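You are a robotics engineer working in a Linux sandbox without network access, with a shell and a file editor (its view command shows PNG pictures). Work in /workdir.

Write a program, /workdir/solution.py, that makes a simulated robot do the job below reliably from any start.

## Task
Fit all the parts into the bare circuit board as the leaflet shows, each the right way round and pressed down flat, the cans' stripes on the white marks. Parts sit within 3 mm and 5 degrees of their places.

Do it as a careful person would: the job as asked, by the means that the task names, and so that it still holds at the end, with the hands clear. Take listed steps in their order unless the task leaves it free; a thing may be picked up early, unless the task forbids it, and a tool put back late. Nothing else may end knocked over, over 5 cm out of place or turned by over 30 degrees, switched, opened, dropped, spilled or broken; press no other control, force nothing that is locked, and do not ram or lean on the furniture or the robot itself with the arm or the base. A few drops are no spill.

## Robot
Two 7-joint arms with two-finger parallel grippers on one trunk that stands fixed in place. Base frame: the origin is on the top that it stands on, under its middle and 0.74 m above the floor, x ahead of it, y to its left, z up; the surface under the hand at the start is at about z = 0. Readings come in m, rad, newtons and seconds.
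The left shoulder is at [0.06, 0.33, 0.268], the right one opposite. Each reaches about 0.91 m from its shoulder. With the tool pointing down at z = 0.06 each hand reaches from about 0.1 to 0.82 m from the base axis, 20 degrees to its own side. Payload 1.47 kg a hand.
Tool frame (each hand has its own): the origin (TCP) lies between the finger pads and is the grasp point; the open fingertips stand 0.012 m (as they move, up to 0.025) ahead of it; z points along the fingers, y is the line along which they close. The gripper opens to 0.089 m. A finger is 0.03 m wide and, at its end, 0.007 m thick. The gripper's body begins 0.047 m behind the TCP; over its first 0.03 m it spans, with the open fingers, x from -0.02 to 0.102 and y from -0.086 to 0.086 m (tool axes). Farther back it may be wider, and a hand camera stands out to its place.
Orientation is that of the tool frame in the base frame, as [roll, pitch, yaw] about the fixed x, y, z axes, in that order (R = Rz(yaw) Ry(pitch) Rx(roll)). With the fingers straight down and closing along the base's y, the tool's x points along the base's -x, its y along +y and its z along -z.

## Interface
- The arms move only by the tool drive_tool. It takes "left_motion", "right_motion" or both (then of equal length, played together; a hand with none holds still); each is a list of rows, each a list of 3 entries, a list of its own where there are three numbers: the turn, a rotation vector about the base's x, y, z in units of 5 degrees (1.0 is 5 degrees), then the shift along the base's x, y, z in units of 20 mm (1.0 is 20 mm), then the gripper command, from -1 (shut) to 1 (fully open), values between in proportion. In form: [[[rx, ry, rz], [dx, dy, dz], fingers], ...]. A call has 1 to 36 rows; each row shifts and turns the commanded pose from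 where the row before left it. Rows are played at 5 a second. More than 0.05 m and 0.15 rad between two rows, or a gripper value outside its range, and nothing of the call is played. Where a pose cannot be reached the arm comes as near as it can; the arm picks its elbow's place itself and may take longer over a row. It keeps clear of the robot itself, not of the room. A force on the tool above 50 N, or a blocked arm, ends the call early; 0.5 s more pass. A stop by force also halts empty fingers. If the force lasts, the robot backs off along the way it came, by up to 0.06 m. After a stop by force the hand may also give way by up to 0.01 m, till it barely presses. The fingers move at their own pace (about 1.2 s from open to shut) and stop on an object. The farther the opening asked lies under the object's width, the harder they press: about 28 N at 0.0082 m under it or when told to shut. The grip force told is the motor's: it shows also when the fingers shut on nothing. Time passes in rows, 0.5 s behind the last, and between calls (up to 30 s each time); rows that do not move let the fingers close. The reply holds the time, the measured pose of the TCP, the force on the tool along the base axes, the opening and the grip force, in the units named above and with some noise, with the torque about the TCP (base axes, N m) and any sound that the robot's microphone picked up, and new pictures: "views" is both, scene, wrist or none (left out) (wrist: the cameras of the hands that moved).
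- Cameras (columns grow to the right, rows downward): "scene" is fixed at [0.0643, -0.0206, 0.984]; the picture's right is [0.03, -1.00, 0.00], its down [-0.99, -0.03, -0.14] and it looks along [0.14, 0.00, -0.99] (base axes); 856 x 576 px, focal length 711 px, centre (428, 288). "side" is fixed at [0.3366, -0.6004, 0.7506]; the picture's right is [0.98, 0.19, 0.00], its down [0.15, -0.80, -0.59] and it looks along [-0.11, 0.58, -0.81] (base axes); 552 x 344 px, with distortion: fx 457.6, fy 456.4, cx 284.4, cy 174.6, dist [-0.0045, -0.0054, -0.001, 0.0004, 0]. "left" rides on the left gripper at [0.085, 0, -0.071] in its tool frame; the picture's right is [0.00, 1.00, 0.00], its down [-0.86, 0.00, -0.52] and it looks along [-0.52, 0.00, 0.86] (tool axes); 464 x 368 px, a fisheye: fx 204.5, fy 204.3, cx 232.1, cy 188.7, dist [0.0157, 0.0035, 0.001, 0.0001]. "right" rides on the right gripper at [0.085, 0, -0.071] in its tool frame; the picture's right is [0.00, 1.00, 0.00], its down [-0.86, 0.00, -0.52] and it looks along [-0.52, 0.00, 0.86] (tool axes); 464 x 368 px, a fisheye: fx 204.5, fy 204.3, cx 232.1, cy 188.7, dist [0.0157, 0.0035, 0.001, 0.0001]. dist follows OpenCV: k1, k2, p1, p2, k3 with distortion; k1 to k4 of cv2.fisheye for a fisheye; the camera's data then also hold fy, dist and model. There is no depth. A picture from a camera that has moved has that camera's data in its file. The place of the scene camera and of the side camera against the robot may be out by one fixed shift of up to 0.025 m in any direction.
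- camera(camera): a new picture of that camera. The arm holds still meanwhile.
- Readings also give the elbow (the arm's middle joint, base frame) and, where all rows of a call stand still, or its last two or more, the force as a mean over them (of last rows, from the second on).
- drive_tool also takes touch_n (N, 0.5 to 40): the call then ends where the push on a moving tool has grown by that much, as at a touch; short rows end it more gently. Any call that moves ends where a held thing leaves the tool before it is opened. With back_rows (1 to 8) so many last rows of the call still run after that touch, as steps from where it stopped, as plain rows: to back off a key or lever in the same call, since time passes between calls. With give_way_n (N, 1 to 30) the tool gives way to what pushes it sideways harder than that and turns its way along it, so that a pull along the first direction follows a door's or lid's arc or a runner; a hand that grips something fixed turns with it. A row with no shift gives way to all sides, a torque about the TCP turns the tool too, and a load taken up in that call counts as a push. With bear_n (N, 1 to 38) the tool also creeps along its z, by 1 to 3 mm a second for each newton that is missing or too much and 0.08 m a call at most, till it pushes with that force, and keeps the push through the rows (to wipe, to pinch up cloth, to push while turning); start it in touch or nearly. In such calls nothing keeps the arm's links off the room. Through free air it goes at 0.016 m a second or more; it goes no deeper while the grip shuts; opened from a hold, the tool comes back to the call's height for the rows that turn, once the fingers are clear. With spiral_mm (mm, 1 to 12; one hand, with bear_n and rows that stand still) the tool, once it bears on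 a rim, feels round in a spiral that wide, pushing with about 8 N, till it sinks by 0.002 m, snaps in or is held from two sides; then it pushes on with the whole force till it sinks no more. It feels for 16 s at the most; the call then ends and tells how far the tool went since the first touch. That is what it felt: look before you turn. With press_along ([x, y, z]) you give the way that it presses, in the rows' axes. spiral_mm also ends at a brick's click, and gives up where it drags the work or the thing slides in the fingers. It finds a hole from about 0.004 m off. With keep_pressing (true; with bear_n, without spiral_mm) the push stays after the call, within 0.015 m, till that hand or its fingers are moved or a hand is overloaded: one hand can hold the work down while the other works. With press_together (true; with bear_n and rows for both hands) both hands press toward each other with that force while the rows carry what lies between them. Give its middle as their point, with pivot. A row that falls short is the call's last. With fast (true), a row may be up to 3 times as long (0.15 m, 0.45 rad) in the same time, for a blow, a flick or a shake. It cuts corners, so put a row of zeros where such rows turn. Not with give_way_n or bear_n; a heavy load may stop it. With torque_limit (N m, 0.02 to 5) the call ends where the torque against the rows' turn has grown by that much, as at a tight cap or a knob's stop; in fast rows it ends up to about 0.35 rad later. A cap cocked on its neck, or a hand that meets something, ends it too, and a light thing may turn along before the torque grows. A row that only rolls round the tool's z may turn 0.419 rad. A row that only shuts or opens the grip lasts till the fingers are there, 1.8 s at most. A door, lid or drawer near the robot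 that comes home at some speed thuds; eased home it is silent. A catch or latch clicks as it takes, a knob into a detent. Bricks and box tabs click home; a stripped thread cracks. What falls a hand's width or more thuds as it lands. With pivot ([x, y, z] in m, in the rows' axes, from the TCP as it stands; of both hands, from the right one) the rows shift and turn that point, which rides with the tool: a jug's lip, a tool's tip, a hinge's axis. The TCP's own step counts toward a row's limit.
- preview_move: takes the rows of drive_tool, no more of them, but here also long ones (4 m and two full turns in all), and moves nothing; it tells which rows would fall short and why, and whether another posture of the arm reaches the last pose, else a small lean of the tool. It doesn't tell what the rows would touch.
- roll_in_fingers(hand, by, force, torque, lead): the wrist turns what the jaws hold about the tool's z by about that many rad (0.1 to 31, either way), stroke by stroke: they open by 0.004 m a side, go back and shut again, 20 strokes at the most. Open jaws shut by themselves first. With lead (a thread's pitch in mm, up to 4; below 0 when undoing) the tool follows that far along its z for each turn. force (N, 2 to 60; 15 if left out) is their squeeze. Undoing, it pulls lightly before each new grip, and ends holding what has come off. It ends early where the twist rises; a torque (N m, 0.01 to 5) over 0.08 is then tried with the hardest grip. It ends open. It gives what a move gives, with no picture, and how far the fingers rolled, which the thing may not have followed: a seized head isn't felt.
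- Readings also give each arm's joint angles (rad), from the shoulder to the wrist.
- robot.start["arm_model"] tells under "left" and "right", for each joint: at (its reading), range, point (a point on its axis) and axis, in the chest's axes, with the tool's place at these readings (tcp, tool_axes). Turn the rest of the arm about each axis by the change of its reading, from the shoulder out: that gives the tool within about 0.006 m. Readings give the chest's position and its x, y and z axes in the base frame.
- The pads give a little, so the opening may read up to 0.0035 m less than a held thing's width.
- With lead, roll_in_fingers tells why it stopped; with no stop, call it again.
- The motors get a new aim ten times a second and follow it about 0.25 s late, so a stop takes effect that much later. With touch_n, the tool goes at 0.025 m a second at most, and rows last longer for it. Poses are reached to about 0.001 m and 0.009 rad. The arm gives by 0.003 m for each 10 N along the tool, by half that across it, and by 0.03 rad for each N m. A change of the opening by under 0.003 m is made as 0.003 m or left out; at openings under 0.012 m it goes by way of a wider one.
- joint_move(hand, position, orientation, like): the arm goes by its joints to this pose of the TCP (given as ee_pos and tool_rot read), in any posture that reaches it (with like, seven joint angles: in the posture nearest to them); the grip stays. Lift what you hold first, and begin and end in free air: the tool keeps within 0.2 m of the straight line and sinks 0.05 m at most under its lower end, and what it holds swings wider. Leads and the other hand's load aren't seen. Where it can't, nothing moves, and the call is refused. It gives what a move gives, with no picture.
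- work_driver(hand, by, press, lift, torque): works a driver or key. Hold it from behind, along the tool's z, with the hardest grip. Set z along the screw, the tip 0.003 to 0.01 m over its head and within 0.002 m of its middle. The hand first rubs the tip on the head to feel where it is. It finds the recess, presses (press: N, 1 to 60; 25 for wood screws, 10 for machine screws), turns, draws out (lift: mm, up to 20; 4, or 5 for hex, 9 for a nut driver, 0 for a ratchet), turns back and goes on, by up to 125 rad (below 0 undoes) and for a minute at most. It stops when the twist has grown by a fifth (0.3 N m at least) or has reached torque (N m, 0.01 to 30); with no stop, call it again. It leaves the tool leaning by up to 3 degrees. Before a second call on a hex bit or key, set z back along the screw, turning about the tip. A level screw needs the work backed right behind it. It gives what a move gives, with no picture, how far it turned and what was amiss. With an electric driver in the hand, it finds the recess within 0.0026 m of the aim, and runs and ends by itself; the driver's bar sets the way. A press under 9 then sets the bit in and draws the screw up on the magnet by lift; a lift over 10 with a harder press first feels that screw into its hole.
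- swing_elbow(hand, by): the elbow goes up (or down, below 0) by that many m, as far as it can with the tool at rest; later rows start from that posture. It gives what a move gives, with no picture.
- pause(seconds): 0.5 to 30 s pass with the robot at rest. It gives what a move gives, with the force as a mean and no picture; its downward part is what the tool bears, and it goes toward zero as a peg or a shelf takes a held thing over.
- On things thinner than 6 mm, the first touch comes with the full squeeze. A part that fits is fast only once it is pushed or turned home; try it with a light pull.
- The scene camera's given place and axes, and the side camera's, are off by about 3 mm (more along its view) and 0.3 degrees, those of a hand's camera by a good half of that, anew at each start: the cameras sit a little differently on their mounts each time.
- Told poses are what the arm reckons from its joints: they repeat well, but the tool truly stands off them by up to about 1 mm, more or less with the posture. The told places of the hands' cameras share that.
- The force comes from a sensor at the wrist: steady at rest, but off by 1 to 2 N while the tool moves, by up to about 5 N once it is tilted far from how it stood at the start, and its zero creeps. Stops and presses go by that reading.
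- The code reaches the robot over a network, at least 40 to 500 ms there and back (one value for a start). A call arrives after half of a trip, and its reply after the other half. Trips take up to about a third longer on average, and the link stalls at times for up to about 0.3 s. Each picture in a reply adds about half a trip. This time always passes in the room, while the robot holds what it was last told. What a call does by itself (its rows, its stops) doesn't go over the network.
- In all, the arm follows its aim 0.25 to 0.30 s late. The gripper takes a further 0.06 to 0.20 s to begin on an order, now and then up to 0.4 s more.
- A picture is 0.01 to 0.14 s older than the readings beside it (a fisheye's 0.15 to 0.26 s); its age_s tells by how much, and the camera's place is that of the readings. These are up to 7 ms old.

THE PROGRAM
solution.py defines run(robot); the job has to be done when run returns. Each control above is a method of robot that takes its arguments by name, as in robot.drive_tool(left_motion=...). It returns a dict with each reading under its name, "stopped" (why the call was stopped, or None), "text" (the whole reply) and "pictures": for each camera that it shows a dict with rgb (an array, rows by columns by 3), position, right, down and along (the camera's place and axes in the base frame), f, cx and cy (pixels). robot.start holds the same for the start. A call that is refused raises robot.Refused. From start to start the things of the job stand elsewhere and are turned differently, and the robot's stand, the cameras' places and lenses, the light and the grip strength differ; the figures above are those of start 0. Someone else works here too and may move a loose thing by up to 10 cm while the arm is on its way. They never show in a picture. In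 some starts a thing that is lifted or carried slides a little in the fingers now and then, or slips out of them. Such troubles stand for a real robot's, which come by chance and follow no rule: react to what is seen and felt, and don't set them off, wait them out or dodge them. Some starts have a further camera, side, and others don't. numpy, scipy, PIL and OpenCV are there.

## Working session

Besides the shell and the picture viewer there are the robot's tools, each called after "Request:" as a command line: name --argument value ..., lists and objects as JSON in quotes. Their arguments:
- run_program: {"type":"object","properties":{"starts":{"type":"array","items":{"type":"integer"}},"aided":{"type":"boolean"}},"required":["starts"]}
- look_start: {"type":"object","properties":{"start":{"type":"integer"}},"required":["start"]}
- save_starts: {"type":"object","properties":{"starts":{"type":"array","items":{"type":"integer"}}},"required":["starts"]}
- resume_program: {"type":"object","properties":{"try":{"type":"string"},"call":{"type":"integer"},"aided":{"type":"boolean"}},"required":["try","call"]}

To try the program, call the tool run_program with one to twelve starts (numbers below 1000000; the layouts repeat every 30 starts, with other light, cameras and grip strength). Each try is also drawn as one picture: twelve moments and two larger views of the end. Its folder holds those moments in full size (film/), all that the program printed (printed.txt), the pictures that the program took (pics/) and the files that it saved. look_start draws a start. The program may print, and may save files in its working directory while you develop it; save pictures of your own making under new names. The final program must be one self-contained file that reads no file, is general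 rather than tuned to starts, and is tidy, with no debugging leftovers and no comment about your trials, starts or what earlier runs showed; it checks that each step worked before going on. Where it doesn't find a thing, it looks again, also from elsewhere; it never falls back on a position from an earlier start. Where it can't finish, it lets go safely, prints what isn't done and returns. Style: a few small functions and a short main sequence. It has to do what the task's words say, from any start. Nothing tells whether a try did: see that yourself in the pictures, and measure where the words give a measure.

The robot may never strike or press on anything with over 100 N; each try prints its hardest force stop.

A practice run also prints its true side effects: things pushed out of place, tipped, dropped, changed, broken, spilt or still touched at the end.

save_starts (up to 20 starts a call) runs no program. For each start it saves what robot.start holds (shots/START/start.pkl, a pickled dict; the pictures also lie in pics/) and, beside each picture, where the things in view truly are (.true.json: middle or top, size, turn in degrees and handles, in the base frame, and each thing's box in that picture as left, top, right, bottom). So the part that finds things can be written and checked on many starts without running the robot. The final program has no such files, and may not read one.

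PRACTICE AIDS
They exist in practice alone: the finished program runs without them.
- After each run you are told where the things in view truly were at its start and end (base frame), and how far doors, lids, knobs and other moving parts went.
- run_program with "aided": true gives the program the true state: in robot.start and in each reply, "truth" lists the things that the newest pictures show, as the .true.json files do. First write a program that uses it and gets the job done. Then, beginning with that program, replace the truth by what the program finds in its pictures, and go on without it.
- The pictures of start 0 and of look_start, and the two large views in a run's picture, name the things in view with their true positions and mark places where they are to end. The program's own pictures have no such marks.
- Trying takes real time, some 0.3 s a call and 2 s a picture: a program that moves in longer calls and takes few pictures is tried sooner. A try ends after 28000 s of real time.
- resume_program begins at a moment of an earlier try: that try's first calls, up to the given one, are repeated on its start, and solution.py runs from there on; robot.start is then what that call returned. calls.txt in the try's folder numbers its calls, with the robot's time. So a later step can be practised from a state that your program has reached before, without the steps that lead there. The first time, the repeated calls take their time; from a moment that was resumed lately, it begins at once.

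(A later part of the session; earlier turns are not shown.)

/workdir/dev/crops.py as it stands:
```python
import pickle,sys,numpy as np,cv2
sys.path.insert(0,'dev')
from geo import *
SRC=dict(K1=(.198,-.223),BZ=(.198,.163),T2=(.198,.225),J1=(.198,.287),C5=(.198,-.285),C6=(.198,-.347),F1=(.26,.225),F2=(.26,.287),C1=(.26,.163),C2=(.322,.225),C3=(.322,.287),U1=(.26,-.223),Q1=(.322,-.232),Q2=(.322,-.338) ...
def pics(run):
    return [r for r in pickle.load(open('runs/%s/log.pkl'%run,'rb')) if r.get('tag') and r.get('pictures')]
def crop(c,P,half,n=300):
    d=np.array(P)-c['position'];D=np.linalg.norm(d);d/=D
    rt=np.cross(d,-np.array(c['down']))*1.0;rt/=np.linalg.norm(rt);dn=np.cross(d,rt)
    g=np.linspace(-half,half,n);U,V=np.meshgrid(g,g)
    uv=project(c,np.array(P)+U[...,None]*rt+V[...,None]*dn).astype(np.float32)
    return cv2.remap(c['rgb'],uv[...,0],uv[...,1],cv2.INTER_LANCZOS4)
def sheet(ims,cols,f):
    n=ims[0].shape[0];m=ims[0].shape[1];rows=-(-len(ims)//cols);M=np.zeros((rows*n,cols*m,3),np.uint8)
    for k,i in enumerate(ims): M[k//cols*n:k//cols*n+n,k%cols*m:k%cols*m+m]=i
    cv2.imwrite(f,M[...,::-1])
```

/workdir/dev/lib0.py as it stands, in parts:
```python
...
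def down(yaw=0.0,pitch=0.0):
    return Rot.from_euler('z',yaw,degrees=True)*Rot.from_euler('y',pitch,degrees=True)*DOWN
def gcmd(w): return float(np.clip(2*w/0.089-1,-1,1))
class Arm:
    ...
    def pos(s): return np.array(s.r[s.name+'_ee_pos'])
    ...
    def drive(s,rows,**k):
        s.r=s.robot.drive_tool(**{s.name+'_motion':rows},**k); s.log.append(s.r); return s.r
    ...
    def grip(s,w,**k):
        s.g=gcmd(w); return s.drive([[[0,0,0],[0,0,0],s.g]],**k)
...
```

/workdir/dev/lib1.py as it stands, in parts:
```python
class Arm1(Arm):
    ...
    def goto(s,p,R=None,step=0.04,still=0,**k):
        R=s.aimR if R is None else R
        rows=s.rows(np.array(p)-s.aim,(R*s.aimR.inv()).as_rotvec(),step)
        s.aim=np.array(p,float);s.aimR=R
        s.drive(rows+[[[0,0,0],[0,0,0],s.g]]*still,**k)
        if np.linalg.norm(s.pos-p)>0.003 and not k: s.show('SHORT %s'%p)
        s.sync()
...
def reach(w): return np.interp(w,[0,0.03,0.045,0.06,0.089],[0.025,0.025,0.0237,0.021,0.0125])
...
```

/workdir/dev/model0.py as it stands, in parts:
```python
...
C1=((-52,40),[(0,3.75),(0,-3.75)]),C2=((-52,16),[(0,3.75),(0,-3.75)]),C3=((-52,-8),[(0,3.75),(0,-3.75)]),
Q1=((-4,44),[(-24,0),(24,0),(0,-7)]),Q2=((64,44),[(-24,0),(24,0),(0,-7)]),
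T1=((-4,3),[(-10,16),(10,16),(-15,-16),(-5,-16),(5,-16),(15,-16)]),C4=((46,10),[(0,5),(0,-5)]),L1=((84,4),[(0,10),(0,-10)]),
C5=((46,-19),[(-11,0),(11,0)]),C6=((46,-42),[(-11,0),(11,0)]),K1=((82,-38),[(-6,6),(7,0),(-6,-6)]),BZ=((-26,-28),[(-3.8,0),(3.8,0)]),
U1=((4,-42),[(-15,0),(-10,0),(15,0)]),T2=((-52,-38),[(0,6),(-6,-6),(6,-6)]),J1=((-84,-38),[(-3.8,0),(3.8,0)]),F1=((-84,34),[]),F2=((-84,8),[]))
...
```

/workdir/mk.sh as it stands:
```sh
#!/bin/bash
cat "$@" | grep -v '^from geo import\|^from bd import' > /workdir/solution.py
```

View /workdir/v/a.png

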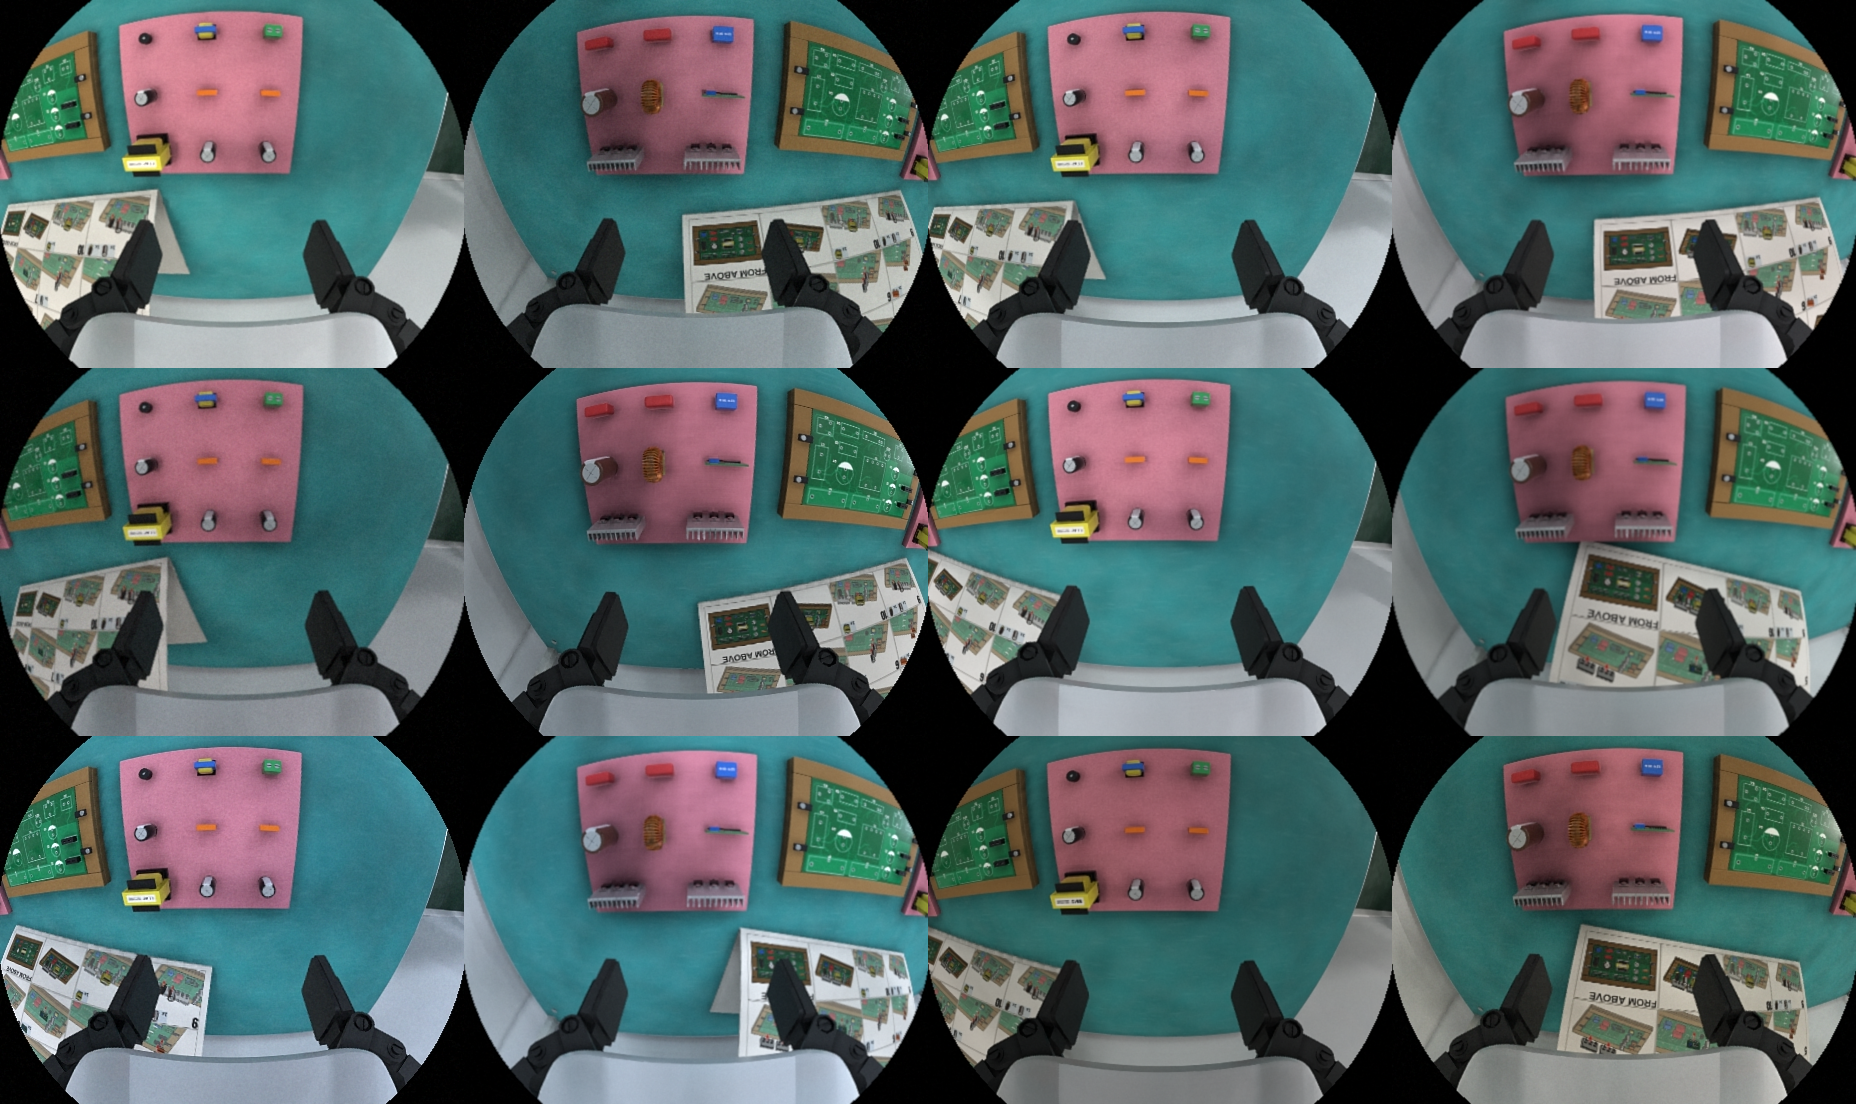

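```bash
cd /workdir; cat > dev/v1.py <<'EOF'
import sys;sys.path.insert(0,'dev')
from crops import *
H=dict(K1=16,BZ=10,T2=18,J1=17,C5=20,F1=13,C1=26,U1=28,Q1=38,C4=40,L1=38,T1=42)
HALF=dict(K1=18,BZ=14,T2=18,J1=18,C5=20,F1=16,C1=21,U1=28,Q1=36,C4=30,L1=32,T1=36)
L=pics(sys.argv[1]);ims=[]
for k in sys.argv[2:]:
    for st in ('above','grip','over'):
        r=[r for r in L if r['tag']==(k,st)][0];c=list(r['pictures'].values())[0]
        P=np.array([*SRC[k],0.014+H[k]/2000-0.002])
        if st=='grip': off=P-np.array(r['read'][r['arm']+'_ee_pos'])
        if st=='over': P=off+np.array(r['read'][r['arm']+'_ee_pos'])
        ims.append(crop(c,P,HALF[k]/1000,300)[::-1,::-1])
sheet(ims,6,'v/a.png')
EOF
python dev/v1.py 014_start8 K1 BZ T2 J1 C5 F1 C1 U1 Q1 C4 L1 T1
```

```text
(no output)
```

View /workdir/v/a.png

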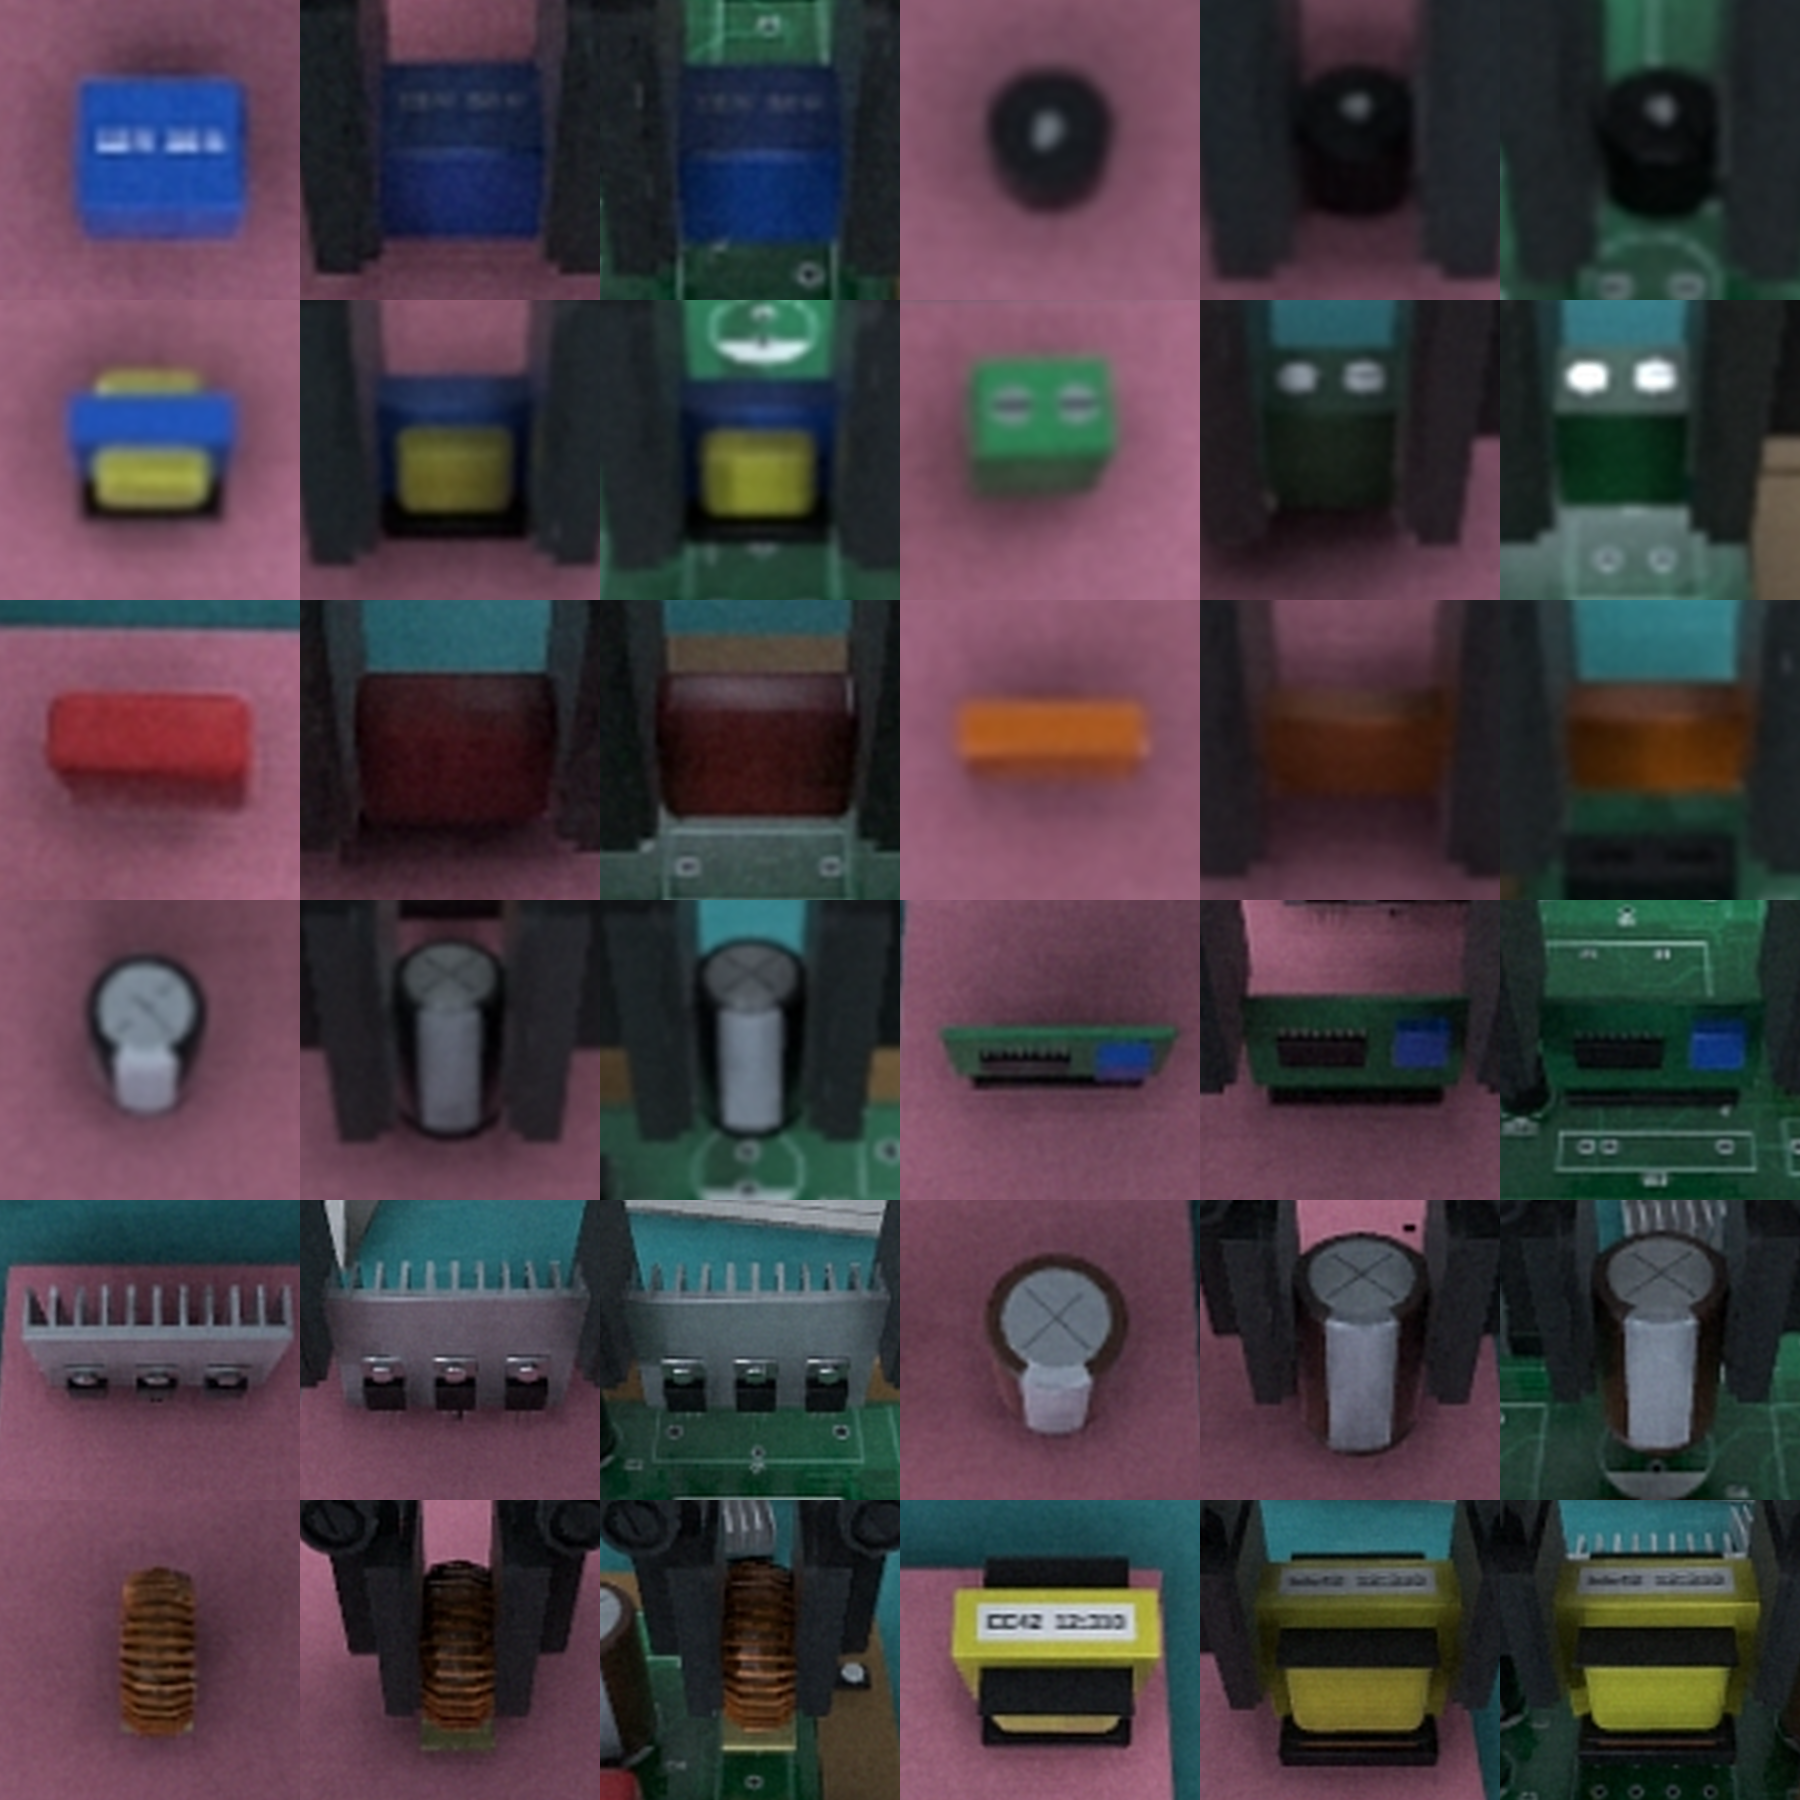

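```bash
cd /workdir; cat > dev/e11.py <<'EOF'
def run(robot):
    log=[];out=open('trace.txt','w');short=[]
    def P(*a): print(*a,file=out,flush=True)
    np.set_printoptions(precision=1,suppress=True,linewidth=200)
    L=Arm1(robot,'left',log);R=Arm1(robot,'right',log)
    for A in (L,R): A.show=lambda t,A=A:P(t,A.pos*1000,A.r['stopped'])
    Z=np.array([0,0,1.0])
    JOB={R:[('buzzer',(.198,.163),12,2),('small tr',(.198,.225),19,4),('fuse',(.26,.225),19,2),('black can',(.26,.163),16,10),('black can',(.322,.225),16,10),('fuse',(.26,.287),19,2),('black can',(.322,.287),16,10)],
     L:[('relay',(.198,-.223),19,3),('card',(.2595,-.223),40,21),('heat sink',(.3225,-.232),56,22),('inductor',(.26,-.291),16,15),('brown can',(.26,-.347),25,22)]}
    def park(A):
        A.goto([0.33,A.side*0.25,0.30],down());A.goto([0.33,A.side*0.55,0.30],down(A.side*45))
    def enter(A):
        A.goto([0.33,A.side*0.25,0.28],down());A.goto([0.26,0,0.13],down())
    def snap(A,tag):
        r=A.snap(tag);r['arm']=A.name;r['read']={k:v for k,v in A.r.items() if k not in('pictures','truth','text')};A.r['truth']=r.get('truth',[])
    def near(A,name,p):
        c=[t for t in A.r['truth'] if name in t['name']]
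        return min(c,key=lambda t:np.linalg.norm(np.array(t['centre'])-p)) if c else None
    park(L);park(R);n=0
    try:
      for A in (R,L):
        enter(A)
        for name,p,w,tip in JOB[A]*3:
            w/=1000;tip/=1000;p=np.array([*p,0]);A.g=gcmd(w+0.012);A.goto(p+0.11*Z,down())
            t=near(A,name,p)
            if not t or np.linalg.norm(np.array(t['centre'][:2])-p[:2])>0.002: snap(A,(name,'look'));t=near(A,name,p)
            if not t or np.linalg.norm(np.array(t['centre'][:2])-p[:2])>0.002 or t['tilt']>3: P('AWAY',name,t);short.append('away:'+name);continue
            A.goto(p+(0.014+tip+reach(w))*Z,step=0.02);A.grip(0);g=A.pos;n+=1;t0=near(A,name,p);r0=np.array(t0['centre'])-g;last=(r0,t0['yaw'],t0['tilt']);lost=False;s=np.zeros(3);dy=0
            for st,q,sp in [('out',g+0.012*Z,0.006),('lift',p+0.125*Z,0.04),('across',[0.25,-0.03,0.125],0.04),('down',[0.25,-0.03,g[2]+0.025],0.02),('wait',None,0),('up',[0.25,-0.03,0.125],0.04),('back',p+0.125*Z,0.04),('over',g+0.012*Z,0.02)]:
                if q is None: A.drive([[[0,0,0],[0,0,0],A.g]]*15)
                else: A.goto(q,step=sp)
                t=near(A,name,A.pos-0.03*Z);r=np.array(t['centre'])-A.pos;op=A.r[A.name+'_opening']
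                if np.abs(r-last[0]).max()>0.0016 or abs(t['yaw']-last[1])>2 or abs(t['tilt']-last[2])>2:
                    m='#%d %s %s t%.0f d%s yaw%.0f tilt%d op%.1f'%(n,name,st,A.r['time'],(r-r0)*1000,t['yaw']+90,t['tilt'],op*1000);P(m,t,A.r['stopped'],[l for l in A.r['text'].split('\n') if 'heard' in l]);short.append(m)
                    last=(r,t['yaw'],t['tilt']);s=r-r0;dy=t['yaw']-t0['yaw'];snap(A,(name,'slip'))
                if op<w-0.005: lost=True;break
            if lost: A.aim=A.pos;A.goto([A.pos[0],A.pos[1],0.125]);A.grip(0.08);snap(A,(name,'lost'));continue
            s=s*(np.abs(s)>0.0012)
            A.goto(g-s+0.012*Z,down(-dy));A.goto(g-s,step=0.004,touch_n=12);A.grip(w+0.012);A.aim=A.pos;A.goto(p+0.11*Z,down())
        park(A)
    finally:
      pickle.dump([r for r in log if r.get('tag')],open('log.pkl','wb'));print(n,' | '.join(short))
EOF
./mk.sh dev/lib0.py dev/model0.py dev/lib1.py dev/e11.py; python -c "import solution"
```

```text
(no output)
```

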